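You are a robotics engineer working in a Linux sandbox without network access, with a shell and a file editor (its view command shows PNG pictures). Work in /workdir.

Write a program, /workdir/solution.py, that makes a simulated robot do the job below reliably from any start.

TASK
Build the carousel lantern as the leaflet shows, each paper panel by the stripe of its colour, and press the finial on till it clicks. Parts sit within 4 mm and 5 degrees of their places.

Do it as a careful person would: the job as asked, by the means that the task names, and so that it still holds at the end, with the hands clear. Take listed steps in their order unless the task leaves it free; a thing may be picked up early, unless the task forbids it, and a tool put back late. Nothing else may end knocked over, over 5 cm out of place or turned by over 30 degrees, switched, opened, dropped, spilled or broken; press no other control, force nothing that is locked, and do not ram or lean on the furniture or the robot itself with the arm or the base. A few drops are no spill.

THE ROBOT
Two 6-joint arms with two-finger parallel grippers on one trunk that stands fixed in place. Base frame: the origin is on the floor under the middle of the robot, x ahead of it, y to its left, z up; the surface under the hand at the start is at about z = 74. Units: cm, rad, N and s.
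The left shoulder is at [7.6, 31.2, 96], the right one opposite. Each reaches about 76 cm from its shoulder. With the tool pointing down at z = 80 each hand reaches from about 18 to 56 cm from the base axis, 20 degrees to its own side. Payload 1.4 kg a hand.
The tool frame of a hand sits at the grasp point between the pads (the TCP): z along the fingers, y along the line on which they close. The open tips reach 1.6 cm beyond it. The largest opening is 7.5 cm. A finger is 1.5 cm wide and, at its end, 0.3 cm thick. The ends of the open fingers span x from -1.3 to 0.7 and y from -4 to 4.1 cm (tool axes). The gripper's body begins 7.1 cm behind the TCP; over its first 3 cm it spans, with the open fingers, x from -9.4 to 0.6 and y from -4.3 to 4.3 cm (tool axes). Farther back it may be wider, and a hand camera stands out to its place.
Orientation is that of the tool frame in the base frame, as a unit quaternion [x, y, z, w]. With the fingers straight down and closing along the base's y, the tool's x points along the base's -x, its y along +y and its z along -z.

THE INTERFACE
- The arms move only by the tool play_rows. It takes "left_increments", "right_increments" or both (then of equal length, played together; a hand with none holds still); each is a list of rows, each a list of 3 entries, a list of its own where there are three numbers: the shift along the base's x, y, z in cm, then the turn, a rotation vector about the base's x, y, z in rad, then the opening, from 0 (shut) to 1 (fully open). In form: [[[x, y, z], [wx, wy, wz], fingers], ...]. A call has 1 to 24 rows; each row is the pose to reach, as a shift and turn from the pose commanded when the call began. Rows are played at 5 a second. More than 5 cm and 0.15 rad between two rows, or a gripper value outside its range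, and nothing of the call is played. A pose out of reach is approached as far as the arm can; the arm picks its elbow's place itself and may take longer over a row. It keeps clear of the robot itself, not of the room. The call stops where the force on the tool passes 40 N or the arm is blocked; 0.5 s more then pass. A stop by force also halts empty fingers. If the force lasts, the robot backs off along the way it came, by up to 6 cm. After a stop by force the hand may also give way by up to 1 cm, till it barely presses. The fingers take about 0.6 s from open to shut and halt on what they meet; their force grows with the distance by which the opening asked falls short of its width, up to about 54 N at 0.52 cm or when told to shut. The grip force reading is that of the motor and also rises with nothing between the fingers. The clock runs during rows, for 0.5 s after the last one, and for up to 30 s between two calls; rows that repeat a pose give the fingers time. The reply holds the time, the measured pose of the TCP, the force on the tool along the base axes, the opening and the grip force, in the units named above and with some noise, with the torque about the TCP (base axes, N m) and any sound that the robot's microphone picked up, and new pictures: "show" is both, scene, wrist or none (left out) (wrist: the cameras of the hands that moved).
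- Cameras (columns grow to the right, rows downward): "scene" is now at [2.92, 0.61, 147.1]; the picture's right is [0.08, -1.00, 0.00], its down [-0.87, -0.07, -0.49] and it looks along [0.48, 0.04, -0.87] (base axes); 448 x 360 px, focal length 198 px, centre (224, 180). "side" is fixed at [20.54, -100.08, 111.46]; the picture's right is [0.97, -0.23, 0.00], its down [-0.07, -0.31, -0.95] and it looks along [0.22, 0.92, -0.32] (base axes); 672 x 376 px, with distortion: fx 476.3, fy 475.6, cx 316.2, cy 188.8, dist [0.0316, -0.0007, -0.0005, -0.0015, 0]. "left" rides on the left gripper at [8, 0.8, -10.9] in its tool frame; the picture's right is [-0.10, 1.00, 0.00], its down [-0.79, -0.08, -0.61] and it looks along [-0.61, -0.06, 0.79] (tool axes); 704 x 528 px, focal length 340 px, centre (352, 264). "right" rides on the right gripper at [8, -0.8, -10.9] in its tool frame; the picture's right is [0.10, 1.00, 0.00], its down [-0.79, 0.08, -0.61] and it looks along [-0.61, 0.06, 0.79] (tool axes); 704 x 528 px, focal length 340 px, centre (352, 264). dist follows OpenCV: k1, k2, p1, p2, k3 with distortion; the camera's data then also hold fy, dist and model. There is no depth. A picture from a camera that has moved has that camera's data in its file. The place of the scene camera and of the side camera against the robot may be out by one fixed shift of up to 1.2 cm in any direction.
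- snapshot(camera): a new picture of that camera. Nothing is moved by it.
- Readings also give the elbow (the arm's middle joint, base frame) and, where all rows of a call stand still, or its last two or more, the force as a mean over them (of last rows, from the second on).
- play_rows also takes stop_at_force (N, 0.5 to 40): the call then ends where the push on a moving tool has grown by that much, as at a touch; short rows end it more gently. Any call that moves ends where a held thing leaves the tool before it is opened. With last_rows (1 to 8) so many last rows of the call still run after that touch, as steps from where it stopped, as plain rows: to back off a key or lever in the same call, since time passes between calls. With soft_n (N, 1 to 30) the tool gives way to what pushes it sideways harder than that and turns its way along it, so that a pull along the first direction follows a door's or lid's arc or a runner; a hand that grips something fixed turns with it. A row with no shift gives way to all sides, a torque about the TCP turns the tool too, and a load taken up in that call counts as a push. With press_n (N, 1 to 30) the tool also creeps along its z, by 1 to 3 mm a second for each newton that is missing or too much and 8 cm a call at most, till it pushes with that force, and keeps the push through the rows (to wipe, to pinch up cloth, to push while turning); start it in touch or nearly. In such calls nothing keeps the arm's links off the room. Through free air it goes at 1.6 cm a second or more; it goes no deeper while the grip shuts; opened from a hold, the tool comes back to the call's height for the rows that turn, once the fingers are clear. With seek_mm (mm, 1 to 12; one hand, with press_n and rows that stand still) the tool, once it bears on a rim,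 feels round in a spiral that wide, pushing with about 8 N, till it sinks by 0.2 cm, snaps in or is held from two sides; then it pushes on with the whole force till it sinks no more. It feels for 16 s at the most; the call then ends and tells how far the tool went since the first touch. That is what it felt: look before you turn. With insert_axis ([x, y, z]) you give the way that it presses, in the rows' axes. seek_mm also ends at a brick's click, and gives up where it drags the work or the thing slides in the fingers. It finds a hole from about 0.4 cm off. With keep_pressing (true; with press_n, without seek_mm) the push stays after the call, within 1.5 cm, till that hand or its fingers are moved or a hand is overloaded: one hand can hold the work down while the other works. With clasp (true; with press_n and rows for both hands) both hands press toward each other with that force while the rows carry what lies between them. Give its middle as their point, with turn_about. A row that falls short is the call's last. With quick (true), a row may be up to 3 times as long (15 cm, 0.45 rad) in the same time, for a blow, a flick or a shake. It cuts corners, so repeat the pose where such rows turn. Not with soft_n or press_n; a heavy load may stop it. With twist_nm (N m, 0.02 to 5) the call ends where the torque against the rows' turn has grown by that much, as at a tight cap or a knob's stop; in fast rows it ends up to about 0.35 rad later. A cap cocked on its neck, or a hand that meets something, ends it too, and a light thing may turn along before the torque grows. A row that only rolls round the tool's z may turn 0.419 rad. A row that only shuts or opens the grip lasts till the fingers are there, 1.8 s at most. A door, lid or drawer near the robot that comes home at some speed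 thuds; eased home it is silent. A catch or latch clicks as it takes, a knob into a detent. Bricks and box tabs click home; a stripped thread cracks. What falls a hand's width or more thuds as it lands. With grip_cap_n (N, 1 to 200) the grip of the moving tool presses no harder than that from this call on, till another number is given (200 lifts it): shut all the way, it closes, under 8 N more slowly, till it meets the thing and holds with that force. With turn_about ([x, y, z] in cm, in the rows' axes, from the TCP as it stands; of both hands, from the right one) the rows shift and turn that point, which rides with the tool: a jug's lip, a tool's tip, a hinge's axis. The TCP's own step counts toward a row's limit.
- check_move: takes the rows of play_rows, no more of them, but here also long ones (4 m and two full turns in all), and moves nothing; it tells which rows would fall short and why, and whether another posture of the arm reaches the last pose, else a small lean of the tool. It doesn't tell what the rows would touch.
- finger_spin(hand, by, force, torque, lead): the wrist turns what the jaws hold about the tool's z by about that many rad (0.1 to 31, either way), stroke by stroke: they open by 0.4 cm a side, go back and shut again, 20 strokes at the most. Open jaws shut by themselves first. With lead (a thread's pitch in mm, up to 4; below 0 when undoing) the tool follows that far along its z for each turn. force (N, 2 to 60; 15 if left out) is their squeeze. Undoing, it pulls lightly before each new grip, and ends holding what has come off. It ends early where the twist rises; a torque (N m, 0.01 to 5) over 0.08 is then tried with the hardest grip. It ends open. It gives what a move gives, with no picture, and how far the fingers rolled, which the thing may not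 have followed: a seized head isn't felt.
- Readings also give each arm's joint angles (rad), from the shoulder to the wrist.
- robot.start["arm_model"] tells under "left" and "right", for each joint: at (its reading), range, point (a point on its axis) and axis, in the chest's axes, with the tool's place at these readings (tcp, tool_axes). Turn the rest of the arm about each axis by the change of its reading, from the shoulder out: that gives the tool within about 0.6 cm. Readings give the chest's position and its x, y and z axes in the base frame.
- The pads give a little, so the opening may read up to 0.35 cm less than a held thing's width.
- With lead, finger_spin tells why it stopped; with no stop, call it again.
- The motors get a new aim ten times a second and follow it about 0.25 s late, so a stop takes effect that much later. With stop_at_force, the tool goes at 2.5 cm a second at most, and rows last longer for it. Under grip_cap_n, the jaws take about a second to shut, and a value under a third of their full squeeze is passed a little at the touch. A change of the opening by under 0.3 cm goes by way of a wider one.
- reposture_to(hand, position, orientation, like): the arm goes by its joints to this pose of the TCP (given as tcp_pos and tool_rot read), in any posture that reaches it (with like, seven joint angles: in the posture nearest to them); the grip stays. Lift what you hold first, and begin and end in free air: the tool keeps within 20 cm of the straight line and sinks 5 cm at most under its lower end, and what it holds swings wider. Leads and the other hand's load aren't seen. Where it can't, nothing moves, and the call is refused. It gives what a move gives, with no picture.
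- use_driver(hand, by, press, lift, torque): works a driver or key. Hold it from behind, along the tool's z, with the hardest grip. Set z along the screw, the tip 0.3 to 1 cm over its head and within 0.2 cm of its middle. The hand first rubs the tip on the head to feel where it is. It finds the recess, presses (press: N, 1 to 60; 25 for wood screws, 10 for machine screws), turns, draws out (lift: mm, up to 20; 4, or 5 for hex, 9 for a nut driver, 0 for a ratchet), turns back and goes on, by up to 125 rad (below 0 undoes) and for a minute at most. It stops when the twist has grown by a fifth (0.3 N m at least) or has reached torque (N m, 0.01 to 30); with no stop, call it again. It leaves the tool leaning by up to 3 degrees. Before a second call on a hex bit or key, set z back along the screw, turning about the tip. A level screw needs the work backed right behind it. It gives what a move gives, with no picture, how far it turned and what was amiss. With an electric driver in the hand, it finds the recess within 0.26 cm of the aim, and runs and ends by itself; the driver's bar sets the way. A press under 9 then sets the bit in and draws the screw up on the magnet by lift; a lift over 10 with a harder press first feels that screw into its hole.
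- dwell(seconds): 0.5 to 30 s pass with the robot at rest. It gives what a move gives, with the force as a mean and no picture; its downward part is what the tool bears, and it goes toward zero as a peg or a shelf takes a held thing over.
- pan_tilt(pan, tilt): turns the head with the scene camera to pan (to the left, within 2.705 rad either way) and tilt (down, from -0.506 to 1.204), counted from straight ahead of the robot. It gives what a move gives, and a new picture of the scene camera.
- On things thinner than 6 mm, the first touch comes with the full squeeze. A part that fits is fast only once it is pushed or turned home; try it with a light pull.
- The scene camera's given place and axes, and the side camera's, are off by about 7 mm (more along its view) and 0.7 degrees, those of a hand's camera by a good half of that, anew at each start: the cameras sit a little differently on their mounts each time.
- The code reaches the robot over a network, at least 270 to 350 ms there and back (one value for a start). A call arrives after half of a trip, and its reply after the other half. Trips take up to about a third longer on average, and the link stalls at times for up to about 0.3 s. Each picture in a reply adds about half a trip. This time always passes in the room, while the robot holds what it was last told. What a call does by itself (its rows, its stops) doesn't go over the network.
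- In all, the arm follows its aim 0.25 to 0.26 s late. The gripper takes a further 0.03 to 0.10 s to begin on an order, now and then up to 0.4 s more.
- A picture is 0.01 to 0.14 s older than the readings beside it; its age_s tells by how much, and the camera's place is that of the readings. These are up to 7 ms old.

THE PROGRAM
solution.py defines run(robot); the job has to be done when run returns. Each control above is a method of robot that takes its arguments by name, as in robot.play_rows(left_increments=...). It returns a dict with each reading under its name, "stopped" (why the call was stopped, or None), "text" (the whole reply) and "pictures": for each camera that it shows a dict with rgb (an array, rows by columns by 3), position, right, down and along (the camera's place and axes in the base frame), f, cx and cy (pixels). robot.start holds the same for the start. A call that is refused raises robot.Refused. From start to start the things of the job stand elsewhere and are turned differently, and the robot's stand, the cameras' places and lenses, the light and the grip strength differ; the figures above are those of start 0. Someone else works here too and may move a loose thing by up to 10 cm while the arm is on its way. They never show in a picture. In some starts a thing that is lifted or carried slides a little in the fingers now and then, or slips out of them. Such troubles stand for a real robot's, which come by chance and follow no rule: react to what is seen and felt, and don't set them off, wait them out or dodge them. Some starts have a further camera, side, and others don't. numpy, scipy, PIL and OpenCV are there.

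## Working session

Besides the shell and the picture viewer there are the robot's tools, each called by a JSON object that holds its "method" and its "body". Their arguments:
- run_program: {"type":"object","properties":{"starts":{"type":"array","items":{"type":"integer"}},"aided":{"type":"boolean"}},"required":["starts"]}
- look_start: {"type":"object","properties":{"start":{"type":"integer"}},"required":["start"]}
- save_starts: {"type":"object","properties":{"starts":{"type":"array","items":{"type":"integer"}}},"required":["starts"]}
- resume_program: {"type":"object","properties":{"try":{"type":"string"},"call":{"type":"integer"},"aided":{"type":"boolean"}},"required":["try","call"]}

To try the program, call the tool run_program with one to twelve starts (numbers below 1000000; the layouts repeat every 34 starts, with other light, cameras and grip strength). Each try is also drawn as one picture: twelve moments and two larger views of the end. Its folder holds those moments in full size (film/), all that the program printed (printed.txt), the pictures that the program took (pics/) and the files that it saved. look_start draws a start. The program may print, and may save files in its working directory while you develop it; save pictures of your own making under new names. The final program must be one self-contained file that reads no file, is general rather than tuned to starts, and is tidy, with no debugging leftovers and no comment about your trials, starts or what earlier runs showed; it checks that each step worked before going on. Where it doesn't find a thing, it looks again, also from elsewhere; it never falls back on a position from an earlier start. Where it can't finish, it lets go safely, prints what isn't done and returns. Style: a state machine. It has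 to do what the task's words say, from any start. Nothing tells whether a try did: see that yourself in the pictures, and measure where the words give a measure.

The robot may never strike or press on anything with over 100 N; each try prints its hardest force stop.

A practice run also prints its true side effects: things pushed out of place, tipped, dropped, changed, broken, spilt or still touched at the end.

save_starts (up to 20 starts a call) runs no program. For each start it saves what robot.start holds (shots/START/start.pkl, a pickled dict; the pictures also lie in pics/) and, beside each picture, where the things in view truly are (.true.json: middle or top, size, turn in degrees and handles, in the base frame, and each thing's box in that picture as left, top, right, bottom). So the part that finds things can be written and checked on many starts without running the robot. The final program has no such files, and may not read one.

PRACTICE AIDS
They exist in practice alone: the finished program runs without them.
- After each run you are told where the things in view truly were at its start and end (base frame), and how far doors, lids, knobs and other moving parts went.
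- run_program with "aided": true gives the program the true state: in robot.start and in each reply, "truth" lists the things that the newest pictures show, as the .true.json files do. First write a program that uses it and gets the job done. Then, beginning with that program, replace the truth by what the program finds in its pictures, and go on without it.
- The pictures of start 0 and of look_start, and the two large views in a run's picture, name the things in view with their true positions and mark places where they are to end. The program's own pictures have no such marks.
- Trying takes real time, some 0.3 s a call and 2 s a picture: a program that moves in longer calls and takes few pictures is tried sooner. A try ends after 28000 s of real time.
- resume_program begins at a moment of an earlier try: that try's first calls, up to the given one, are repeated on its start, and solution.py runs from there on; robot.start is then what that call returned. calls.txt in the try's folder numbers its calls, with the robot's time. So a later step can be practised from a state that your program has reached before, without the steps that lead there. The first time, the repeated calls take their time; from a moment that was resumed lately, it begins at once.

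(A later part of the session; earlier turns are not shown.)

{"method": "run_program", "body": {"starts": [0,1,2,3,4,5,7,10,12,14,18,23]}}

```text
start 0: the program ran to its end; ended at 382 s after 184 calls; force stops 0; side effects: den candle1 is still touched; picture: runs/014_start0/film.png
truly, at the start (base frame, cm): lantern base middle [43.1, -11.4, 75.4], turned -94.0 degrees; grooved post middle [32.8, 15.5, 83.0], turned -90.0 degrees; grooved post middle [38.6, 15.5, 83.0], turned -90.0 degrees; grooved post middle [44.4, 15.5, 83.0], turned -90.0 degrees; grooved post middle [50.2, 15.5, 83.0], turned -90.0 degrees; green paper panel middle [33.0, 28.0, 81.2], turned -90.0 degrees; red paper panel middle [38.8, 28.0, 81.2], turned -90.0 degrees; blue paper panel middle [44.6, 28.0, 81.2], turned -90.0 degrees; yellow paper panel middle [50.4, 28.0, 81.2], turned -90.0 degrees; tea light middle [55.3, 20.2, 75.3], turned -96.0 degrees; tea light middle [24.0, 23.3, 74.9], turned 148.0 degrees; bamboo spindle middle [50.2, 8.0, 80.4], turned -90.0 degrees; carp carousel middle [41.1, -29.6, 77.6], turned -97.0 degrees; top frame middle [48.9, -48.0, 76.6], turned 105.0 degrees; lotus finial middle [27.7, -20.6, 76.0], turned 179.0 degrees; bamboo board middle [41.5, 19.5, 75.6], turned -90.0 degrees
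truly, at the end (base frame, cm): lantern base middle [43.1, -11.4, 75.4], turned -94.0 degrees; grooved post middle [32.8, 15.5, 83.0], turned -90.0 degrees; grooved post middle [38.6, 15.5, 83.0], turned -90.0 degrees; grooved post middle [44.4, 15.5, 83.0], turned -90.0 degrees; grooved post middle [50.2, 15.5, 83.0], turned -90.0 degrees; green paper panel middle [33.0, 28.0, 81.2], turned -90.0 degrees; red paper panel middle [38.8, 28.0, 81.2], turned -90.0 degrees; blue paper panel middle [44.6, 28.0, 81.2], turned -90.0 degrees; yellow paper panel middle [50.4, 28.0, 81.2], turned -90.0 degrees; tea light middle [55.3, 20.2, 75.3], turned -96.0 degrees; tea light middle [23.9, 37.8, 106.4], turned -120.0 degrees; bamboo spindle middle [50.2, 8.0, 80.4], turned -90.0 degrees; carp carousel middle [41.1, -29.6, 77.6], turned -97.0 degrees; top frame middle [48.9, -48.0, 76.6], turned 105.0 degrees; lotus finial middle [27.7, -20.6, 76.0], turned 179.0 degrees; bamboo board middle [42.6, -42.9, 77.3], turned -86.0 degrees
Not done: tea light 1, tea light 2, spindle, carousel, post 1, post 2, post 3, post 4, green panel, red panel, blue panel, yellow panel, top frame, finial (the left arm finds no way).

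start 1: the program ran to its end; ended at 1106 s after 652 calls; force stops 0; side effects: none; picture: runs/014_start1/film.png
truly, at the start (base frame, cm): lantern base middle [45.4, -6.4, 75.4], turned -109.0 degrees; grooved post middle [37.8, 20.5, 83.0], turned -90.0 degrees; grooved post middle [43.6, 20.5, 83.0], turned -90.0 degrees; grooved post middle [49.4, 20.5, 83.0], turned -90.0 degrees; grooved post middle [55.2, 20.5, 83.0], turned -90.0 degrees; green paper panel middle [38.0, 33.0, 81.2], turned -90.0 degrees; red paper panel middle [43.8, 33.0, 81.2], turned -90.0 degrees; blue paper panel middle [49.6, 33.0, 81.2], turned -90.0 degrees; yellow paper panel middle [55.4, 33.0, 81.2], turned -90.0 degrees; tea light middle [44.2, 15.1, 75.7], turned -159.0 degrees; tea light middle [28.8, -9.7, 74.9], turned -17.0 degrees; bamboo spindle middle [55.2, 13.0, 80.4], turned -90.0 degrees; carp carousel middle [51.4, -28.0, 79.9], turned -85.0 degrees; top frame middle [47.4, -49.3, 76.6], turned 116.0 degrees; lotus finial middle [41.3, -31.3, 76.8], turned -107.0 degrees; bamboo board middle [46.5, 24.5, 75.6], turned -90.0 degrees
truly, at the end (base frame, cm): lantern base middle [45.4, -6.4, 75.4], turned -109.0 degrees; grooved post middle [49.7, -15.3, 83.0], turned 71.0 degrees; grooved post middle [54.3, -2.0, 83.1], turned 161.0 degrees; grooved post middle [36.5, -10.8, 83.1], turned -19.0 degrees; grooved post middle [41.0, 2.5, 83.0], turned -108.0 degrees; green paper panel middle [52.0, -8.7, 83.2], turned -109.0 degrees; red paper panel middle [38.8, -4.2, 83.2], turned 71.0 degrees; blue paper panel middle [49.6, 32.4, 81.2], turned -90.0 degrees; yellow paper panel middle [55.3, 33.0, 81.2], turned -90.0 degrees; tea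 light middle [46.5, -3.0, 77.1], turned 98.0 degrees; tea light middle [44.1, -9.9, 77.1], turned -31.0 degrees; bamboo spindle middle [45.4, -6.4, 80.4], turned 176.0 degrees; carp carousel middle [45.4, -6.4, 85.3], turned -97.0 degrees; top frame middle [45.4, -6.4, 90.7], turned 161.0 degrees; lotus finial middle [45.4, -6.4, 92.7], turned -79.0 degrees; bamboo board middle [47.8, -38.9, 77.3], turned -85.0 degrees
Not done: blue panel, yellow panel (it has shifted since it was placed).

start 2: the program ran to its end; ended at 1160 s after 757 calls; force stops 0; side effects: none; picture: runs/014_start2/film.png
truly, at the start (base frame, cm): lantern base middle [42.4, -2.6, 75.4], turned 87.0 degrees; grooved post middle [33.5, 26.0, 83.0], turned -89.0 degrees; grooved post middle [39.3, 26.1, 83.0], turned -89.0 degrees; grooved post middle [45.1, 26.3, 83.0], turned -89.0 degrees; grooved post middle [50.9, 26.4, 83.0], turned -89.0 degrees; green paper panel middle [33.0, 38.5, 81.2], turned -89.0 degrees; red paper panel middle [38.8, 38.6, 81.2], turned -89.0 degrees; blue paper panel middle [44.6, 38.8, 81.2], turned -89.0 degrees; yellow paper panel middle [50.4, 38.9, 81.2], turned -89.0 degrees; tea light middle [31.8, 16.0, 75.7], turned -178.0 degrees; tea light middle [25.4, 42.4, 74.9], turned 26.0 degrees; bamboo spindle middle [51.0, 18.9, 80.4], turned -89.0 degrees; carp carousel middle [43.3, -23.5, 79.9], turned -87.0 degrees; top frame middle [42.8, -44.0, 76.6], turned 24.0 degrees; lotus finial middle [30.6, -19.7, 76.8], turned -103.0 degrees; bamboo board middle [39.3, -34.2, 77.3], turned -87.0 degrees
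truly, at the end (base frame, cm): lantern base middle [42.4, -2.6, 75.4], turned 87.0 degrees; grooved post middle [49.1, -9.9, 83.0], turned 88.0 degrees; grooved post middle [49.7, 4.1, 83.0], turned 178.0 degrees; grooved post middle [35.1, -9.3, 83.0], turned -3.0 degrees; grooved post middle [35.7, 4.7, 83.0], turned -92.0 degrees; green paper panel middle [35.4, -2.3, 83.2], turned 88.0 degrees; red paper panel middle [49.4, -2.9, 83.2], turned 88.0 degrees; blue paper panel middle [42.2, -9.6, 83.2], turned 178.0 degrees; yellow paper panel middle [42.7, 4.4, 83.2], turned 178.0 degrees; tea light middle [42.3, -6.1, 77.1], turned -174.0 degrees; tea light middle [42.6, 0.9, 77.1], turned -97.0 degrees; bamboo spindle middle [42.4, -2.6, 80.4], turned 162.0 degrees; carp carousel middle [42.4, -2.6, 85.3], turned -103.0 degrees; top frame middle [42.5, -2.6, 90.7], turned -2.0 degrees; lotus finial middle [42.5, -2.6, 92.7], turned -90.0 degrees; bamboo board middle [39.3, -34.2, 77.3], turned -87.0 degrees
The lantern is built and the finial has clicked.

start 3: the program ran to its end; ended at 1252 s after 821 calls; force stops 0; side effects: none; picture: runs/014_start3/film.png
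truly, at the start (base frame, cm): lantern base middle [32.0, -1.7, 75.4], turned -97.0 degrees; grooved post middle [32.8, 25.5, 83.0], turned -90.0 degrees; grooved post middle [38.6, 25.5, 83.0], turned -90.0 degrees; grooved post middle [44.4, 25.5, 83.0], turned -90.0 degrees; grooved post middle [50.2, 25.5, 83.0], turned -90.0 degrees; green paper panel middle [33.0, 38.0, 81.2], turned -90.0 degrees; red paper panel middle [38.8, 38.0, 81.2], turned -90.0 degrees; blue paper panel middle [44.6, 38.0, 81.2], turned -90.0 degrees; yellow paper panel middle [50.4, 38.0, 81.2], turned -90.0 degrees; tea light middle [26.0, 21.2, 74.9], turned 74.0 degrees; tea light middle [53.7, 8.2, 74.9], turned -52.0 degrees; bamboo spindle middle [50.2, 18.0, 80.4], turned -90.0 degrees; carp carousel middle [46.1, -24.0, 79.9], turned -94.0 degrees; top frame middle [48.7, -40.1, 76.6], turned 82.0 degrees; lotus finial middle [28.9, -28.1, 76.8], turned -28.0 degrees; bamboo board middle [41.5, 29.5, 75.6], turned -90.0 degrees
truly, at the end (base frame, cm): lantern base middle [32.0, -1.7, 75.4], turned -97.0 degrees; grooved post middle [38.1, -9.5, 83.0], turned 83.0 degrees; grooved post middle [39.8, 4.4, 83.1], turned 173.0 degrees; grooved post middle [24.2, -7.9, 83.1], turned -7.0 degrees; grooved post middle [25.8, 6.0, 83.1], turned -97.0 degrees; green paper panel middle [38.9, -2.6, 83.2], turned 83.0 degrees; red paper panel middle [25.0, -1.0, 83.2], turned 83.0 degrees; blue paper panel middle [32.8, 5.2, 83.2], turned 173.0 degrees; yellow paper panel middle [31.2, -8.8, 83.2], turned 173.0 degrees; tea light middle [31.5, -5.4, 77.1], turned 165.0 degrees; tea light middle [32.4, 1.7, 77.1], turned -23.0 degrees; bamboo spindle middle [32.0, -1.7, 80.4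], turned 159.0 degrees; carp carousel middle [32.0, -1.8, 85.3], turned -101.0 degrees; top frame middle [32.0, -1.8, 90.7], turned 83.0 degrees; lotus finial middle [26.7, -30.6, 76.0], turned -24.0 degrees; bamboo board middle [40.8, -34.2, 77.3], turned -94.0 degrees
Not done: finial (it has shifted since it was placed).

start 4: the program ran to its end; ended at 1388 s after 871 calls; force stops 0; side effects: none; picture: runs/014_start4/film.png
truly, at the start (base frame, cm): lantern base middle [45.6, -0.5, 75.4], turned 84.0 degrees; grooved post middle [37.8, 25.5, 83.0], turned -90.0 degrees; grooved post middle [43.6, 25.5, 83.0], turned -90.0 degrees; grooved post middle [49.4, 25.5, 83.0], turned -90.0 degrees; grooved post middle [55.2, 25.5, 83.0], turned -90.0 degrees; green paper panel middle [38.0, 38.0, 81.2], turned -90.0 degrees; red paper panel middle [43.8, 38.0, 81.2], turned -90.0 degrees; blue paper panel middle [49.6, 38.0, 81.2], turned -90.0 degrees; yellow paper panel middle [55.4, 38.0, 81.2], turned -90.0 degrees; tea light middle [42.7, 17.9, 75.7], turned 139.0 degrees; tea light middle [30.5, 23.8, 74.9], turned 36.0 degrees; bamboo spindle middle [55.2, 18.0, 80.4], turned -90.0 degrees; carp carousel middle [49.4, -23.7, 79.9], turned -84.0 degrees; top frame middle [45.2, -49.4, 76.3], turned -154.0 degrees; lotus finial middle [34.0, -27.5, 76.8], turned 170.0 degrees; bamboo board middle [46.0, -34.6, 77.3], turned -84.0 degrees
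truly, at the end (base frame, cm): lantern base middle [45.7, -0.9, 75.4], turned 82.0 degrees; grooved post middle [51.7, -8.9, 83.0], turned 82.0 degrees; grooved post middle [53.7, 5.0, 83.1], turned 171.0 degrees; grooved post middle [37.8, -6.8, 83.1], turned -8.0 degrees; grooved post middle [39.8, 7.1, 83.0], turned -99.0 degrees; green paper panel middle [38.8, 0.2, 83.2], turned 82.0 degrees; red paper panel middle [52.7, -1.9, 83.2], turned 82.0 degrees; blue paper panel middle [44.7, -7.9, 83.2], turned 172.0 degrees; yellow paper panel middle [46.8, 6.0, 83.2], turned 172.0 degrees; tea light middle [45.2, -4.5, 77.1], turned 69.0 degrees; tea light middle [46.2, 2.6, 77.1], turned 82.0 degrees; bamboo spindle middle [45.8, -0.9, 80.4], turned 157.0 degrees; carp carousel middle [45.7, -0.9, 85.3], turned -108.0 degrees; top frame middle [45.7, -0.9, 90.7], turned 172.0 degrees; lotus finial middle [45.7, -0.9, 92.7], turned 159.0 degrees; bamboo board middle [46.0, -34.6, 77.3], turned -84.0 degrees
The lantern is built and the finial has clicked.

start 5: the program ran to its end; ended at 1477 s after 971 calls; force stops 0; side effects: none; picture: runs/014_start5/film.png
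truly, at the start (base frame, cm): lantern base middle [49.3, -2.7, 75.4], turned -97.0 degrees; grooved post middle [37.8, 25.5, 83.0], turned -90.0 degrees; grooved post middle [43.6, 25.5, 83.0], turned -90.0 degrees; grooved post middle [49.4, 25.5, 83.0], turned -90.0 degrees; grooved post middle [55.2, 25.5, 83.0], turned -90.0 degrees; green paper panel middle [38.0, 38.0, 81.2], turned -90.0 degrees; red paper panel middle [43.8, 38.0, 81.2], turned -90.0 degrees; blue paper panel middle [49.6, 38.0, 81.2], turned -90.0 degrees; yellow paper panel middle [55.4, 38.0, 81.2], turned -90.0 degrees; tea light middle [30.5, 48.1, 74.9], turned 85.0 degrees; tea light middle [30.8, 19.8, 74.9], turned 162.0 degrees; bamboo spindle middle [55.2, 18.0, 80.4], turned -90.0 degrees; carp carousel middle [53.3, -24.3, 79.9], turned -93.0 degrees; top frame middle [55.4, -47.1, 76.5], turned -32.0 degrees; lotus finial middle [31.0, -22.3, 76.0], turned 147.0 degrees; bamboo board middle [46.5, 29.5, 75.6], turned -90.0 degrees
truly, at the end (base frame, cm): lantern base middle [49.3, -2.7, 75.4], turned -97.0 degrees; grooved post middle [55.3, -10.5, 83.0], turned 83.0 degrees; grooved post middle [57.1, 3.4, 83.0], turned 173.0 degrees; grooved post middle [41.4, -8.8, 83.0], turned -7.0 degrees; grooved post middle [43.2, 5.1, 83.0], turned -97.0 degrees; green paper panel middle [56.2, -3.6, 83.2], turned 83.0 degrees; red paper panel middle [42.3, -1.9, 83.2], turned 83.0 degrees; blue paper panel middle [50.1, 4.2, 83.2], turned 173.0 degrees; yellow paper panel middle [48.4, -9.7, 83.2], turned 173.0 degrees; tea light middle [49.6, 0.9, 77.1], turned 77.0 degrees; tea light middle [48.9, -6.3, 77.1], turned 146.0 degrees; bamboo spindle middle [49.3, -2.7, 80.4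], turned -172.0 degrees; carp carousel middle [49.3, -2.7, 85.3], turned -106.0 degrees; top frame middle [49.3, -2.7, 90.7], turned -7.0 degrees; lotus finial middle [49.3, -2.7, 92.7], turned 139.0 degrees; bamboo board middle [46.5, 29.5, 75.6], turned -90.0 degrees
The lantern is built and the finial has clicked.

start 7: the program ran to its end; ended at 2246 s after 1569 calls; force stops 0; side effects: none; picture: runs/014_start7/film.png
truly, at the start (base frame, cm): lantern base middle [46.2, -18.0, 75.4], turned -93.0 degrees; grooved post middle [37.8, 10.5, 83.0], turned -90.0 degrees; grooved post middle [43.6, 10.5, 83.0], turned -90.0 degrees; grooved post middle [49.4, 10.5, 83.0], turned -90.0 degrees; grooved post middle [55.2, 10.5, 83.0], turned -90.0 degrees; green paper panel middle [38.0, 23.0, 81.2], turned -90.0 degrees; red paper panel middle [43.8, 23.0, 81.2], turned -90.0 degrees; blue paper panel middle [49.6, 23.0, 81.2], turned -90.0 degrees; yellow paper panel middle [55.4, 23.0, 81.2], turned -90.0 degrees; tea light middle [28.9, 16.7, 74.9], turned 35.0 degrees; tea light middle [35.8, 36.1, 74.9], turned -140.0 degrees; bamboo spindle middle [55.2, 3.0, 80.4], turned -90.0 degrees; carp carousel middle [42.6, -37.6, 77.6], turned 7.0 degrees; top frame middle [48.6, -59.0, 76.6], turned -31.0 degrees; lotus finial middle [30.0, -37.0, 76.0], turned -77.0 degrees; bamboo board middle [46.5, 14.5, 75.6], turned -90.0 degrees
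truly, at the end (base frame, cm): lantern base middle [46.2, -18.0, 75.4], turned -93.0 degrees; grooved post middle [52.9, -25.4, 83.1], turned -3.0 degrees; grooved post middle [53.6, -11.3, 83.0], turned 177.0 degrees; grooved post middle [38.9, -24.6, 83.0], turned -3.0 degrees; grooved post middle [39.6, -10.6, 83.1], turned -93.0 degrees; green paper panel middle [53.2, -18.3, 83.2], turned -93.0 degrees; red paper panel middle [39.2, -17.6, 83.2], turned -93.0 degrees; blue paper panel middle [46.6, -11.0, 83.2], turned -3.0 degrees; yellow paper panel middle [49.2, 20.9, 81.2], turned -90.0 degrees; tea light middle [46.0, -21.5, 77.1], turned -72.0 degrees; tea light middle [46.5, -14.5, 77.1], turned 111.0 degrees; bamboo spindle middle [46.3, -18.0, 80.4], turned -32.0 degrees; carp carousel middle [46.3, -18.0, 85.3], turned 7.0 degrees; top frame middle [46.3, -18.0, 90.7], turned -3.0 degrees; lotus finial middle [46.3, -18.0, 92.7], turned -37.0 degrees; bamboo board middle [47.3, -49.7, 77.3], turned -87.0 degrees
Not done: yellow panel (it has shifted since it was placed).
Not done: the rack is not back in its place.

start 10: the program ran to its end; ended at 2037 s after 1201 calls; force stops 0; side effects: none; picture: runs/014_start10/film.png
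truly, at the start (base frame, cm): lantern base middle [48.5, -10.3, 75.4], turned -88.0 degrees; grooved post middle [37.8, 15.5, 83.0], turned -90.0 degrees; grooved post middle [43.6, 15.5, 83.0], turned -90.0 degrees; grooved post middle [49.4, 15.5, 83.0], turned -90.0 degrees; grooved post middle [55.2, 15.5, 83.0], turned -90.0 degrees; green paper panel middle [38.0, 28.0, 81.2], turned -90.0 degrees; red paper panel middle [43.8, 28.0, 81.2], turned -90.0 degrees; blue paper panel middle [49.6, 28.0, 81.2], turned -90.0 degrees; yellow paper panel middle [55.4, 28.0, 81.2], turned -90.0 degrees; tea light middle [30.3, -14.7, 74.9], turned 60.0 degrees; tea light middle [37.5, 41.3, 74.9], turned 47.0 degrees; bamboo spindle middle [55.2, 8.0, 80.4], turned -90.0 degrees; carp carousel middle [47.7, -32.6, 79.9], turned -91.0 degrees; top frame middle [44.4, -53.6, 76.6], turned 149.0 degrees; lotus finial middle [32.6, -22.5, 76.0], turned -114.0 degrees; bamboo board middle [46.5, 19.5, 75.6], turned -90.0 degrees
truly, at the end (base frame, cm): lantern base middle [46.7, -10.2, 75.4], turned -86.0 degrees; grooved post middle [54.2, -16.8, 83.0], turned 93.0 degrees; grooved post middle [53.3, -2.8, 83.1], turned -176.0 degrees; grooved post middle [40.2, -17.7, 83.1], turned 4.0 degrees; grooved post middle [39.3, -3.7, 83.0], turned -87.0 degrees; green paper panel middle [53.7, -9.8, 83.2], turned -87.0 degrees; red paper panel middle [39.7, -10.7, 83.2], turned -86.0 degrees; blue paper panel middle [46.3, -3.2, 83.2], turned 4.0 degrees; yellow paper panel middle [47.2, -17.2, 83.2], turned -177.0 degrees; tea light middle [46.5, -6.8, 77.1], turned 85.0 degrees; tea light middle [47.1, -13.9, 77.1], turned -15.0 degrees; bamboo spindle middle [46.7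, -10.3, 80.4], turned -162.0 degrees; carp carousel middle [46.7, -10.3, 85.3], turned -87.0 degrees; top frame middle [46.7, -10.2, 90.7], turned -86.0 degrees; lotus finial middle [46.7, -10.2, 92.7], turned 178.0 degrees; bamboo board middle [43.0, -43.0, 77.3], turned -91.0 degrees
The lantern is built and the finial has clicked.

start 12: the program ran to its end; ended at 1282 s after 825 calls; force stops 0; side effects: none; picture: runs/014_start12/film.png
truly, at the start (base frame, cm): lantern base middle [39.7, -2.3, 75.4], turned 93.0 degrees; grooved post middle [37.8, 25.5, 83.0], turned -90.0 degrees; grooved post middle [43.6, 25.5, 83.0], turned -90.0 degrees; grooved post middle [49.4, 25.5, 83.0], turned -90.0 degrees; grooved post middle [55.2, 25.5, 83.0], turned -90.0 degrees; green paper panel middle [38.0, 38.0, 81.2], turned -90.0 degrees; red paper panel middle [43.8, 38.0, 81.2], turned -90.0 degrees; blue paper panel middle [49.6, 38.0, 81.2], turned -90.0 degrees; yellow paper panel middle [55.4, 38.0, 81.2], turned -90.0 degrees; tea light middle [30.1, 20.3, 74.9], turned 89.0 degrees; tea light middle [30.8, 31.4, 74.9], turned -29.0 degrees; bamboo spindle middle [55.2, 18.0, 80.4], turned -90.0 degrees; carp carousel middle [51.7, -22.8, 79.9], turned -86.0 degrees; top frame middle [51.9, -42.3, 76.6], turned 42.0 degrees; lotus finial middle [37.1, -27.4, 76.8], turned -175.0 degrees; bamboo board middle [46.5, 29.5, 75.6], turned -90.0 degrees
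truly, at the end (base frame, cm): lantern base middle [39.7, -2.3, 75.4], turned 93.0 degrees; grooved post middle [47.1, -8.9, 83.1], turned 92.0 degrees; grooved post middle [46.3, 5.1, 83.0], turned -175.0 degrees; grooved post middle [33.1, -9.7, 83.0], turned 3.0 degrees; grooved post middle [32.3, 4.3, 83.1], turned -87.0 degrees; green paper panel middle [32.7, -2.6, 83.2], turned 93.0 degrees; red paper panel middle [46.7, -1.9, 83.2], turned 93.0 degrees; blue paper panel middle [40.1, -9.3, 83.2], turned -177.0 degrees; yellow paper panel middle [39.3, 4.7, 83.2], turned -177.0 degrees; tea light middle [39.4, 1.4, 77.1], turned -30.0 degrees; tea light middle [40.0, -5.9, 77.1], turned -98.0 degrees; bamboo spindle middle [39.7, -2.3, 80.4], turned -176.0 degrees; carp carousel middle [39.7, -2.3, 85.3], turned -114.0 degrees; top frame middle [39.7, -2.2, 90.7], turned 93.0 degrees; lotus finial middle [39.7, -2.2, 92.7], turned -127.0 degrees; bamboo board middle [46.5, 29.5, 75.6], turned -90.0 degrees
The lantern is built and the finial has clicked.

start 14: the program ran to its end; ended at 2373 s after 1349 calls; force stops 0; side effects: none; picture: runs/014_start14/film.png
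truly, at the start (base frame, cm): lantern base middle [49.7, -2.4, 75.4], turned 97.0 degrees; grooved post middle [38.2, 26.9, 83.0], turned -94.0 degrees; grooved post middle [44.0, 26.5, 83.0], turned -94.0 degrees; grooved post middle [49.8, 26.1, 83.0], turned -94.0 degrees; grooved post middle [55.5, 25.7, 83.0], turned -94.0 degrees; green paper panel middle [39.2, 39.4, 81.2], turned -94.0 degrees; red paper panel middle [45.0, 39.0, 81.2], turned -94.0 degrees; blue paper panel middle [50.8, 38.6, 81.2], turned -94.0 degrees; yellow paper panel middle [56.6, 38.2, 81.2], turned -94.0 degrees; tea light middle [60.6, 36.5, 75.6], turned 166.0 degrees; tea light middle [34.2, 5.6, 74.9], turned -109.0 degrees; bamboo spindle middle [55.0, 18.2, 80.4], turned -94.0 degrees; carp carousel middle [49.2, -22.5, 79.9], turned -88.0 degrees; top frame middle [51.6, -46.6, 76.4], turned 28.0 degrees; lotus finial middle [35.1, -20.3, 76.8], turned -130.0 degrees; bamboo board middle [47.1, 30.3, 75.6], turned -94.0 degrees
truly, at the end (base frame, cm): lantern base middle [49.7, -2.4, 75.4], turned 97.0 degrees; grooved post middle [57.5, -8.5, 83.1], turned 97.0 degrees; grooved post middle [55.9, 5.4, 83.0], turned -173.0 degrees; grooved post middle [43.5, -10.1, 83.0], turned 7.0 degrees; grooved post middle [41.9, 3.8, 83.1], turned -83.0 degrees; green paper panel middle [42.7, -3.1, 83.2], turned 97.0 degrees; red paper panel middle [56.6, -1.5, 83.2], turned 97.0 degrees; blue paper panel middle [50.5, -9.3, 83.2], turned -173.0 degrees; yellow paper panel middle [48.9, 4.6, 83.2], turned -173.0 degrees; tea light middle [60.6, 36.5, 75.5], turned 166.0 degrees; tea light middle [34.2, 5.6, 74.9], turned -109.0 degrees; bamboo spindle middle [49.7, -2.4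, 80.4], turned -98.0 degrees; carp carousel middle [49.7, -2.4, 85.3], turned -93.0 degrees; top frame middle [49.7, -2.3, 90.7], turned 7.0 degrees; lotus finial middle [49.7, -2.3, 92.7], turned -112.0 degrees; bamboo board middle [45.0, -33.1, 77.3], turned -88.0 degrees
Not done: tea light 1, tea light 2 (the blue panel sticks on its way down).

start 18: the program ran to its end; ended at 2003 s after 1092 calls; force stops 0; side effects: none; picture: runs/014_start18/film.png
truly, at the start (base frame, cm): lantern base middle [48.9, -7.9, 75.4], turned -99.0 degrees; grooved post middle [37.8, 20.5, 83.0], turned -90.0 degrees; grooved post middle [43.6, 20.5, 83.0], turned -90.0 degrees; grooved post middle [49.4, 20.5, 83.0], turned -90.0 degrees; grooved post middle [55.2, 20.5, 83.0], turned -90.0 degrees; green paper panel middle [38.0, 33.0, 81.2], turned -90.0 degrees; red paper panel middle [43.8, 33.0, 81.2], turned -90.0 degrees; blue paper panel middle [49.6, 33.0, 81.2], turned -90.0 degrees; yellow paper panel middle [55.4, 33.0, 81.2], turned -90.0 degrees; tea light middle [30.3, 8.1, 74.9], turned -93.0 degrees; tea light middle [32.7, -14.9, 74.9], turned -178.0 degrees; bamboo spindle middle [55.2, 13.0, 80.4], turned -90.0 degrees; carp carousel middle [43.5, -28.3, 77.6], turned -28.0 degrees; top frame middle [45.0, -49.6, 76.6], turned 1.0 degrees; lotus finial middle [28.3, -25.6, 75.4], turned 90.0 degrees; bamboo board middle [44.9, -39.3, 77.3], turned -90.0 degrees
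truly, at the end (base frame, cm): lantern base middle [48.9, -7.9, 75.4], turned -99.0 degrees; grooved post middle [54.8, -15.8, 83.0], turned 80.0 degrees; grooved post middle [57.0, -2.0, 83.1], turned 171.0 degrees; grooved post middle [40.9, -13.7, 83.1], turned -8.0 degrees; grooved post middle [43.1, 0.1, 83.0], turned -99.0 degrees; green paper panel middle [55.9, -9.0, 83.2], turned -99.0 degrees; red paper panel middle [42.0, -6.8, 83.2], turned 81.0 degrees; blue paper panel middle [50.0, -0.9, 83.2], turned 171.0 degrees; yellow paper panel middle [62.6, 31.9, 74.7], turned -90.0 degrees; tea light middle [48.4, -11.4, 77.1], turned -161.0 degrees; carp carousel middle [49.0, -7.9, 85.3], turned -6.0 degrees; top frame middle [49.0, -7.8, 90.7], turned 81.0 degrees; lotus finial middle [28.3, -25.6, 75.4], turned 90.0 degrees; bamboo board middle [44.9, -39.3, 77.3], turned -90.0 degrees; bamboo board middle [46.4, 24.5, 75.6], turned -91.0 degrees
Not done: yellow panel, finial (matmul: Input operand 1 does not have enough dimensions (has 0, gufunc core with signature (n?,k),(k,m?)->(n?,m?) requires 1)).

start 23: the program ran to its end; ended at 1623 s after 852 calls; force stops 0; side effects: none; picture: runs/014_start23/film.png
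truly, at the start (base frame, cm): lantern base middle [42.2, -0.2, 75.4], turned -81.0 degrees; grooved post middle [32.8, 25.5, 83.0], turned -90.0 degrees; grooved post middle [38.6, 25.5, 83.0], turned -90.0 degrees; grooved post middle [44.4, 25.5, 83.0], turned -90.0 degrees; grooved post middle [50.2, 25.5, 83.0], turned -90.0 degrees; green paper panel middle [33.0, 38.0, 81.2], turned -90.0 degrees; red paper panel middle [38.8, 38.0, 81.2], turned -90.0 degrees; blue paper panel middle [44.6, 38.0, 81.2], turned -90.0 degrees; yellow paper panel middle [50.4, 38.0, 81.2], turned -90.0 degrees; tea light middle [24.2, -12.3, 74.9], turned -176.0 degrees; tea light middle [25.8, 20.9, 74.9], turned -111.0 degrees; bamboo spindle middle [50.2, 18.0, 80.4], turned -90.0 degrees; carp carousel middle [43.8, -23.4, 79.9], turned -85.0 degrees; top frame middle [41.3, -46.4, 76.5], turned -118.0 degrees; lotus finial middle [29.6, -13.1, 75.4], turned -9.0 degrees; bamboo board middle [41.5, 29.5, 75.6], turned -90.0 degrees
truly, at the end (base frame, cm): lantern base middle [42.2, -0.2, 75.4], turned -81.0 degrees; grooved post middle [50.2, -6.1, 83.1], turned 99.0 degrees; grooved post middle [48.0, 7.8, 83.0], turned -171.0 degrees; grooved post middle [36.3, -8.2, 83.0], turned 9.0 degrees; grooved post middle [34.1, 5.7, 83.1], turned -81.0 degrees; green paper panel middle [49.1, 0.9, 83.2], turned 99.0 degrees; red paper panel middle [35.3, -1.3, 83.2], turned 99.0 degrees; blue paper panel middle [41.0, 6.7, 83.2], turned -171.0 degrees; yellow paper panel middle [59.8, 35.6, 74.7], turned -64.0 degrees; tea light middle [42.8, -3.6, 77.1], turned 87.0 degrees; tea light middle [41.6, 3.3, 77.1], turned -32.0 degrees; bamboo spindle middle [42.2, -0.2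, 80.4], turned -172.0 degrees; carp carousel middle [42.2, -0.1, 85.3], turned -79.0 degrees; top frame middle [42.1, -0.2, 90.7], turned 9.0 degrees; lotus finial middle [29.6, -13.1, 75.4], turned -9.0 degrees; bamboo board middle [40.3, -34.2, 77.3], turned -85.0 degrees
Not done: yellow panel, finial (matmul: Input operand 1 does not have enough dimensions (has 0, gufunc core with signature (n?,k),(k,m?)->(n?,m?) requires 1)).
```

```bash
cd /workdir; for s in 0 1 2 3 4 5 7 10 12 14 18 23; do echo "=== $s"; grep -E 'TROUBLE|SKIP|NO WATCH|dragged|== FIND|NOTE' runs/014_start$s/log.txt | grep -v "heard: snap" | cut -c1-150 | head -32; done
```

```text
=== 0
  72 == FIND tea light 1 cpu 23.44
 359 TROUBLE Trouble('the tea light 1 does not go into its place')
 367 TROUBLE Trouble('the left arm finds no way')
 367 TROUBLE Trouble('the left arm finds no way')
 367 TROUBLE Trouble('the left arm finds no way')
 367 TROUBLE Trouble('the left arm finds no way')
=== 1
 156 NO WATCH
 410 TROUBLE Changed('the base has moved')
 415 TROUBLE Changed('the base has moved')
 417 TROUBLE Changed('the base has moved')
 424 TROUBLE Changed('the base has moved')
 459 TROUBLE Changed('the base has moved')
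 468 TROUBLE Changed('the base has moved')
 543 NO WATCH
 852 NOTE call 498 play_rows ["right hand out of reach, approached as far as the arm can: row 20 (row 20: the arm would meet the robot's body; short b
 853 TROUBLE Trouble('the right arm was stopped on its way')
 944 == FIND blue panel cpu 109.29
 950 TROUBLE Trouble('no hand can bring the blue panel to its place')
 950 == FIND blue panel cpu 111.67
 957 TROUBLE Trouble('no hand can bring the blue panel to its place')
 957 == FIND blue panel cpu 113.90
 960 TROUBLE Trouble('no hand can bring the blue panel to its place')
 960 == FIND blue panel cpu 115.85
 965 TROUBLE Trouble('no hand can bring the blue panel to its place')
 965 == FIND blue panel cpu 117.93
 968 TROUBLE Trouble('no hand can bring the blue panel to its place')
 968 == FIND blue panel cpu 119.76
 972 TROUBLE Trouble('no hand can bring the blue panel to its place')
 972 SKIP blue panel
 972 TROUBLE Trouble('no hand can bring the yellow panel to its place')
 972 TROUBLE Trouble('no hand can bring the yellow panel to its place')
 972 TROUBLE Trouble('no hand can bring the yellow panel to its place')
 972 TROUBLE Trouble('no hand can bring the yellow panel to its place')
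 972 TROUBLE Trouble('no hand can bring the yellow panel to its place')
 972 TROUBLE Trouble('no hand can bring the yellow panel to its place')
 972 TROUBLE Trouble('no hand can bring the yellow panel to its place')
 972 SKIP yellow panel
=== 2
=== 3
1004 TROUBLE Trouble('the finial does not click')
1036 TROUBLE Trouble('the finial does not click')
1073 TROUBLE Trouble('the finial does not click')
1101 TROUBLE Trouble('the finial does not click')
1129 TROUBLE Trouble('the finial does not click')
1170 TROUBLE Trouble('the finial does not click')
1212 TROUBLE Trouble('the finial does not click')
1234 SKIP finial
=== 4
  66 == FIND tea light 1 cpu 19.02
1179 TROUBLE Trouble('the yellow panel sticks on its way down')
=== 5
 183 TROUBLE Changed('the tea light 1 has slid in the fingers')
 186 TROUBLE Changed('the tea light 1 has slid in the fingers')
1344 TROUBLE Changed('the top frame has slid in the fingers')
=== 7
 524 == FIND post 1 cpu 80.51
 647 TROUBLE Changed('the rack has moved')
1168 dragged rack mm[13.6 1.5 -0.0] deg[-0.0 -0.0 1.0] [ 7.2 -2.4 -1.7]
1171 dragged rack mm[-4.8 1.7 -0.0] deg[-0.0 -0.0 -0.6] [ 6.4 -2.4 -3.9]
1260 TROUBLE Changed('the base has moved')
1366 TROUBLE Trouble('the yellow panel does not go into its place')
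1491 TROUBLE Trouble('the yellow panel does not go into its place')
1520 TROUBLE Changed('the base has moved')
1639 TROUBLE Changed('the base has moved')
1648 TROUBLE Changed('the base has moved')
1742 TROUBLE Changed('the base has moved')
1765 TROUBLE Changed('the base has moved')
1892 TROUBLE Trouble('the yellow panel does not go into its place')
2030 TROUBLE Changed('the base has moved')
2035 TROUBLE Changed('the base has moved')
2077 TROUBLE Changed('the base has moved')
2105 SKIP yellow panel
2130 TROUBLE Changed('the base has moved')
=== 10
  77 == FIND tea light 1 cpu 28.04
 156 == FIND tea light 1 cpu 44.82
 448 dragged base mm[18.9 -0.1 0.0] deg[0.0 -0.0 0.1] [ 9.8  0.4 -1.6]
 452 dragged base mm[8.9 3.2 0.0] deg[0.0 -0.0 2.2] [10.9  1.6 -2. ]
 456 dragged base mm[0.5 0.5 0.0] deg[0.0 -0.0 2.2] [ 9.8  1.2 -2.9]
 569 TROUBLE Trouble('the fingers do not get round the post 1')
 782 TROUBLE Trouble('the post 1 does not go into its place')
 896 TROUBLE Trouble('the post 1 does not go into its place')
1018 TROUBLE Trouble('the post 1 does not sit right')
1743 dragged rack mm[8.9 2.1 -0.0] deg[-0.0 0.0 0.1] [ 6.8 -1.6 -1.9]
1746 dragged rack mm[-1.9 0.6 -0.0] deg[-0.0 0.0 0.2] [ 6.1 -1.3  0.1]
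2006 dragged rack mm[-13.2 2.2 -0.0] deg[-0.0 0.0 0.1] [-11.7   2.5   1.9]
2009 dragged rack mm[-1.7 0.2 -0.0] deg[-0.0 0.0 -0.2] [-11.2   2.6   0.9]
=== 12
  60 == FIND tea light 1 cpu 16.54
 976 TROUBLE Changed('the base has moved')
1014 TROUBLE Changed('the base has moved')
1044 TROUBLE Trouble('the yellow panel sticks on its way down')
1060 TROUBLE Changed('the base has moved')
=== 14
  63 == FIND tea light 1 cpu 16.76
 193 TROUBLE Trouble('the tea light 2 is not found')
 193 == FIND tea light 1 cpu 47.64
 331 TROUBLE Trouble('the tea light 2 is not found')
 331 == FIND tea light 1 cpu 76.85
 463 TROUBLE Trouble('the tea light 2 is not found')
 463 SKIP tea light 1
 463 == FIND tea light 2 cpu 103.50
 595 TROUBLE Trouble('the tea light 2 is not found')
 595 == FIND tea light 2 cpu 133.22
 726 TROUBLE Trouble('the tea light 2 is not found')
 726 == FIND tea light 2 cpu 162.01
 863 TROUBLE Trouble('the tea light 2 is not found')
 863 SKIP tea light 2
1263 TROUBLE Trouble('the post 1 does not go into its place')
1394 TROUBLE Trouble('the post 1 does not go into its place')
2056 TROUBLE Trouble('the blue panel sticks on its way down')
=== 18
  64 == FIND tea light 1 cpu 18.55
 650 TROUBLE Trouble('the post 1 does not go into its place')
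1188 TROUBLE Trouble('the hand does not get to the yellow panel')
1196 NOTE call 715 play_rows ["left hand out of reach, approached as far as the arm can: row 1 (row 1: the arm can't take that pose from this posture;
1216 dragged rack mm[3.6 -8.1 0.0] deg[-0.0 0.0 -2.2] [ 4.5 -2.5 -4.9]
1219 dragged rack mm[-0.1 0.1 0.0] deg[-0.0 0.0 -2.3] [ 4.4 -2.8 -5.6]
1263 == FIND yellow panel cpu 158.16
1387 TROUBLE Changed('the base has moved')
1398 TROUBLE Changed('the base has moved')
1424 TROUBLE Changed('the base has moved')
1452 NOTE call 878 play_rows ['heard: thud'] None
1452 == FIND yellow panel cpu 174.93
1462 == FIND yellow panel cpu 177.13
1470 TROUBLE Trouble('no hand can bring the yellow panel to its place')
1470 == FIND yellow panel cpu 180.50
1475 TROUBLE Trouble('no hand can bring the yellow panel to its place')
1475 == FIND yellow panel cpu 182.92
1479 TROUBLE Trouble('no hand can bring the yellow panel to its place')
1479 SKIP yellow panel
1536 == FIND finial cpu 191.20
1665 TROUBLE Trouble('the finial is not found')
1665 == FIND finial cpu 223.67
1797 TROUBLE Trouble('the finial is not found')
1797 == FIND finial cpu 256.35
1936 TROUBLE Trouble('the finial is not found')
1936 SKIP finial
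1963 dragged rack mm[-3.4 6.3 -0.0] deg[0.0 0.0 -0.7] [-10.4   4.9   0.5]
1966 dragged rack mm[-1.0 1.1 -0.0] deg[0.0 0.0 -0.8] [-7.9  4.2  1.5]
1978 TROUBLE Traceback (most recent call last):
1981 TROUBLE Traceback (most recent call last):
1984 TROUBLE Traceback (most recent call last):
1987 TROUBLE Traceback (most recent call last):
=== 23
  63 == FIND tea light 1 cpu 17.40
1118 == FIND yellow panel cpu 145.36
1126 TROUBLE Trouble('no hand can bring the yellow panel to its place')
1126 == FIND yellow panel cpu 148.64
1132 TROUBLE Trouble('no hand can bring the yellow panel to its place')
1132 == FIND yellow panel cpu 151.63
1137 TROUBLE Trouble('no hand can bring the yellow panel to its place')
1137 == FIND yellow panel cpu 154.71
1142 TROUBLE Trouble('no hand can bring the yellow panel to its place')
1142 == FIND yellow panel cpu 157.72
1147 TROUBLE Trouble('no hand can bring the yellow panel to its place')
1147 == FIND yellow panel cpu 160.74
1152 TROUBLE Trouble('no hand can bring the yellow panel to its place')
1152 SKIP yellow panel
1242 == FIND finial cpu 172.28
1359 TROUBLE Trouble('the finial is not found')
1359 == FIND finial cpu 206.82
1480 TROUBLE Trouble('the finial is not found')
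1480 == FIND finial cpu 242.88
1592 TROUBLE Trouble('the finial is not found')
1592 SKIP finial
1596 TROUBLE Traceback (most recent call last):
1599 TROUBLE Traceback (most recent call last):
1602 TROUBLE Traceback (most recent call last):
1605 TROUBLE Traceback (most recent call last):
1608 TROUBLE Traceback (most recent call last):
1611 TROUBLE Traceback (most recent call last):
1614 TROUBLE Traceback (most recent call last):
```

```bash
cd /workdir; awk '$1>=72' runs/014_start0/log.txt | grep -v "guess\|  try\|nudge" | cut -c1-140 | head -130
```

```text
  72   PIC 8 left call 21
  72     see base 0.83 chi 0 len 1301 mm[-2.5 -1.5 -1.0] deg[0.0 -0.0 -0.1]
  72     see rack 0.93 chi 6 len 1890 mm[-0.5 -0.2 0.6] deg[0.1 -0.1 0.1]
  72     see tray 0.95 chi 9 len 228 mm[-0.2 -0.1 0.2] deg[-0.0 -0.0 -0.0]
  72     see tea light 1 1.00 chi 0 len 128 mm[-0.1 0.3 -0.1] deg[0.0 0.0 0.0]
  72   order ['green', 'red', 'blue', 'yellow'] [[0.7 0.  0.  0. ]
 [0.  0.9 0.  0. ]
 [0.  0.  0.5 0. ]
 [0.  0.  0.  0.5]]
  72 == CHOOSE None cpu 23.44
  72 == FIND tea light 1 cpu 23.44
  72   path left 4 gap 4.73 from 4.87
  80   path right 2 gap 4.69 from 3.23
  85   PIC 9 scene call 26
  85 find tea light 2 [41.   1.  75.5]
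  85   path left 4 gap 1.77 from 4.74
 113   PIC 10 left call 30
 113     see base 0.87 chi 0 len 1303 mm[-0.2 -0.0 0.4] deg[-0.0 0.0 0.0]
 113     see rack 0.92 chi 2 len 1727 mm[-0.0 -0.2 -0.0] deg[0.0 -0.0 0.0]
 113     see tray 0.83 chi 0 len 294 mm[0.1 -0.0 -0.0] deg[-0.0 -0.0 0.0]
 113     see carousel 0.71 chi 2 len 60 mm[0.1 -0.0 -0.1] deg[-0.0 -0.0 -0.1]
 113     see top frame 0.44 chi 1 len 46 mm[0.0 -0.1 -0.1] deg[-0.0 -0.0 0.0]
 113     see finial 0.92 chi 1 len 132 mm[-0.1 0.0 0.1] deg[-0.0 0.1 -1.5]
 113 find tea light 2 [45.  -3.  75.5]
 113   path left 3 gap 3.57 from 1.87
 118   path right 2 gap 4.70 from 4.70
 127   PIC 11 right call 34
 127     see base 0.73 chi 2 len 1142 mm[0.6 1.0 -0.4] deg[0.1 -0.1 -0.1]
 127     see rack 0.89 chi 9 len 2840 mm[-0.4 -0.0 0.0] deg[-0.0 -0.0 0.1]
 127     see tea light 1 0.96 chi 2 len 95 mm[0.1 0.1 -0.1] deg[0.1 -0.0 0.0]
 127 find tea light 2 [37.  -3.  75.5]
 127   path right 2 gap 4.61 from 4.76
 132   PIC 12 right call 36
 132     see base 0.81 chi 1 len 939 mm[-0.8 0.9 0.5] deg[0.2 0.2 -0.1]
 132     see rack 0.86 chi 7 len 3970 mm[-0.3 -0.2 0.3] deg[0.0 -0.0 0.1]
 132     see tea light 1 0.96 chi 0 len 89 mm[-0.0 0.0 0.0] deg[0.0 0.0 -0.0]
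 132 find tea light 2 [41.  -7.  75.5]
 132   path right 2 gap 4.66 from 4.61
 136   PIC 13 right call 38
 136     see base 0.80 chi 1 len 2016 mm[-0.4 -0.1 -0.1] deg[0.0 0.0 0.1]
 136     see rack 0.89 chi 4 len 1784 mm[-0.1 -0.0 -0.1] deg[-0.0 -0.0 0.0]
 136 find tea light 2 [49.  -7.  75.5]
 136   path right 2 gap 4.64 from 4.56
 141   PIC 14 right call 40
 141     see base 0.77 chi 0 len 1428 mm[0.4 -0.2 -0.1] deg[-0.0 -0.1 -0.0]
 141     see rack 0.82 chi 2 len 2745 mm[-0.2 -0.0 -0.1] deg[-0.0 -0.0 0.0]
 141     see tea light 1 0.93 chi 2 len 112 mm[0.0 0.1 0.1] deg[0.1 0.0 0.1]
 141 find tea light 2 [ 45.  -11.   75.5]
 141   path right 2 gap 4.58 from 4.64
 146   PIC 15 right call 42
 146     see base 0.83 chi 0 len 2224 mm[-0.2 -0.2 0.6] deg[0.0 0.0 -0.0]
 146     see rack 0.89 chi 3 len 1343 mm[-0.2 0.0 0.0] deg[0.0 0.0 0.0]
 146     see tea light 1 0.77 chi 0 len 83 mm[0.0 0.0 -0.0] deg[0.0 0.0 -0.0]
 146     FOUND tea light 2 0.92 mm[554.3 218.1 740.4] deg[1.1 15.8 -0.2]
 146   path left 2 gap 2.58 from 3.45
 152   PIC 16 left call 44
 152     see rack 0.81 chi 2 len 707 mm[0.7 0.2 -0.6] deg[0.2 0.2 -0.2]
 152     MISS tea light 2 0.05 chi 0 len 99 
 152 find tea light 2 [57.  25.  75.5]
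 152   path left 2 gap 2.73 from 2.56
 158   PIC 17 left call 46
 158     see base 0.95 chi 0 len 580 mm[1.0 0.6 -0.5] deg[0.1 -0.1 0.1]
 158     see rack 0.96 chi 2 len 1564 mm[-0.3 -0.6 -0.6] deg[-0.1 -0.0 0.0]
 158     see tray 0.73 chi 0 len 108 mm[0.1 -0.0 0.0] deg[-0.0 -0.0 0.0]
 158     FOUND tea light 2 0.92 mm[551.6 199.1 742.3] deg[1.6 15.5 1.3]
 158     see carousel 0.83 chi 1 len 65 mm[-0.1 0.0 0.0] deg[-0.0 -0.0 -0.1]
 158     see top frame 0.95 chi 2 len 656 mm[-0.2 0.3 0.0] deg[0.0 0.0 -0.1]
 158 == CHOOSE tea light 1 cpu 54.18
 158 pick tea light 1 1.45 left
 158 == TAKE tea light 1 cpu 56.66
 163   path left 3 gap 1.60 from 3.59
 168   PIC 18 left call 49
 168     see rack 0.94 chi 0 len 1775 mm[0.7 -0.2 -0.4] deg[-0.1 -0.0 0.1]
 168     see tea light 1 0.89 chi 6 len 234 mm[-0.1 -0.2 0.2] deg[0.0 -0.0 -0.3]
 170   PIC 19 left call 51
 170     see tea light 1 0.83 chi 10 len 277 mm[-0.6 -1.4 1.1] deg[-0.0 0.4 -2.2]
 173   PIC 20 left call 53
 173     see tea light 1 0.88 chi 4 len 334 mm[0.3 -0.5 0.8] deg[0.1 -0.0 -0.3]
 180 set mm[-0.3 -1.7 1.7] deg[0.0 -0.0 0.1]
 182 grip tea light 1 3.46 26.80
 182   PIC 21 left call 59
 182     see tea light 1 0.83 chi 0 len 275 mm[-1.5 0.6 -0.3] deg[0.3 0.1 0.3]
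 185   PIC 22 left call 61
 185     see tea light 1 0.80 chi 0 len 279 mm[-0.0 0.0 -0.0] deg[-0.0 0.3 -0.9]
 185 held mm[-1.2 -0.2 1.2] deg[-0.6 -0.3 -0.3]
 185 == BRING tea light 1 cpu 57.61
 185 way 1.06 1.06 1
 185   path right 2 gap 2.99 from 4.53
 189   path left 3 gap 1.88 from 2.35
 197   PIC 23 left call 65
 197     see base 0.85 chi 1 len 1969 mm[-0.7 -0.0 0.4] deg[-0.0 0.1 -0.0]
 197     see rack 0.94 chi 9 len 2157 mm[0.2 -0.2 -0.4] deg[-0.0 -0.0 -0.0]
 200   PIC 24 left call 67
 200     see base 0.98 chi 1 len 1756 mm[-0.6 -0.0 -0.5] deg[-0.0 0.1 0.0]
 200     see tea light 1 0.66 chi 1 len 281 mm[0.2 -1.1 -0.3] deg[-2.9 -0.3 1.0]
 200   path right 2 gap 4.20 from 2.84
 208   PIC 25 left call 69
 208     see base 0.97 chi 3 len 1760 mm[0.0 0.5 -0.1] deg[0.0 0.0 0.0]
 208     see tea light 1 0.68 chi 0 len 274 mm[0.0 0.1 0.1] deg[-0.1 -0.1 0.8]
 208   PIC 26 right call 70
 208     see base 0.82 chi 1 len 1018 mm[0.1 -0.2 0.3] deg[-0.2 -0.2 0.2]
 208     see tea light 1 0.76 chi 15 len 89 mm[0.1 0.8 0.4] deg[0.2 -0.1 1.1]
 208 == FIT tea light 1 cpu 62.48
 211   PIC 27 left call 72
 211     see base 0.97 chi 1 len 1804 mm[0.1 0.2 -0.2] deg[0.1 -0.0 -0.0]
 211     see tea light 1 0.86 chi 37 len 279 mm[-0.1 0.5 0.0] deg[2.2 -0.3 -0.3]
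 211   PIC 28 right call 73
 211     see base 0.81 chi 0 len 981 mm[-0.0 -0.1 0.0] deg[-0.0 0.0 -0.0]
 211     see tea light 1 0.89 chi 8 len 94 mm[0.1 0.2 -0.0] deg[-0.0 -0.2 0.2]
 211   lined [ 0.1 -0.5 -6. ] [-1.8 -0.2  0.1]
 215   PIC 29 left call 76
 215     see base 0.96 chi 3 len 1790 mm[0.1 -0.2 0.4] deg[-0.0 -0.1 0.1]
 215     see tea light 1 0.80 chi 11 len 292 mm[-0.1 0.1 0.1] deg[0.3 0.0 -2.7]
 215   PIC 30 right call 77
 215     see base 0.81 chi 2 len 960 mm[0.2 -0.3 0.1] deg[0.0 0.0 -0.1]
 215     see tea light 1 0.87 chi 7 len 91 mm[0.0 -0.1 -0.1] deg[-0.1 -0.1 -0.1]
 215   lined [-0.3 -0.9  0.6] [-2.6  0.6  3.5]
 219   PIC 31 left call 80
 219     see base 0.96 chi 2 len 1783 mm[-0.6 -0.2 0.3] deg[-0.0 0.1 -0.1]
 219     see tea light 1 0.79 chi 2 len 282 mm[0.0 -0.0 -0.0] deg[-0.1 -0.0 -0.5]
 219   PIC 32 right call 81
 219     see base 0.83 chi 7 len 948 mm[0.2 -0.2 0.0] deg[-0.0 0.0 -0.1]
 219     see tea light 1 0.88 chi 5 len 98 mm[-0.0 -0.0 -0.1] deg[-0.0 -0.0 0.2]
 219   lined [-0.9  0.3  0.5] [-2.2  0.7  3.4]
 227   PIC 33 left call 86
 227     see base 0.97 chi 0 len 1673 mm[-0.2 0.1 -0.7] deg[0.0 0.1 0.1]
 227     see tea light 1 0.83 chi 5 len 281 mm[-0.0 -0.0 -0.0] deg[0.0 0.1 -0.8]
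 227   PIC 34 right call 87
 227     see base 0.81 chi 1 len 967 mm[0.0 0.1 0.1] deg[0.0 -0.0 0.0]
 227 >> FIT plain tea light 1 mm[1.3 0.7 -1.3] deg[2.9 -0.9 -3.1] [0.2 0.5]
```

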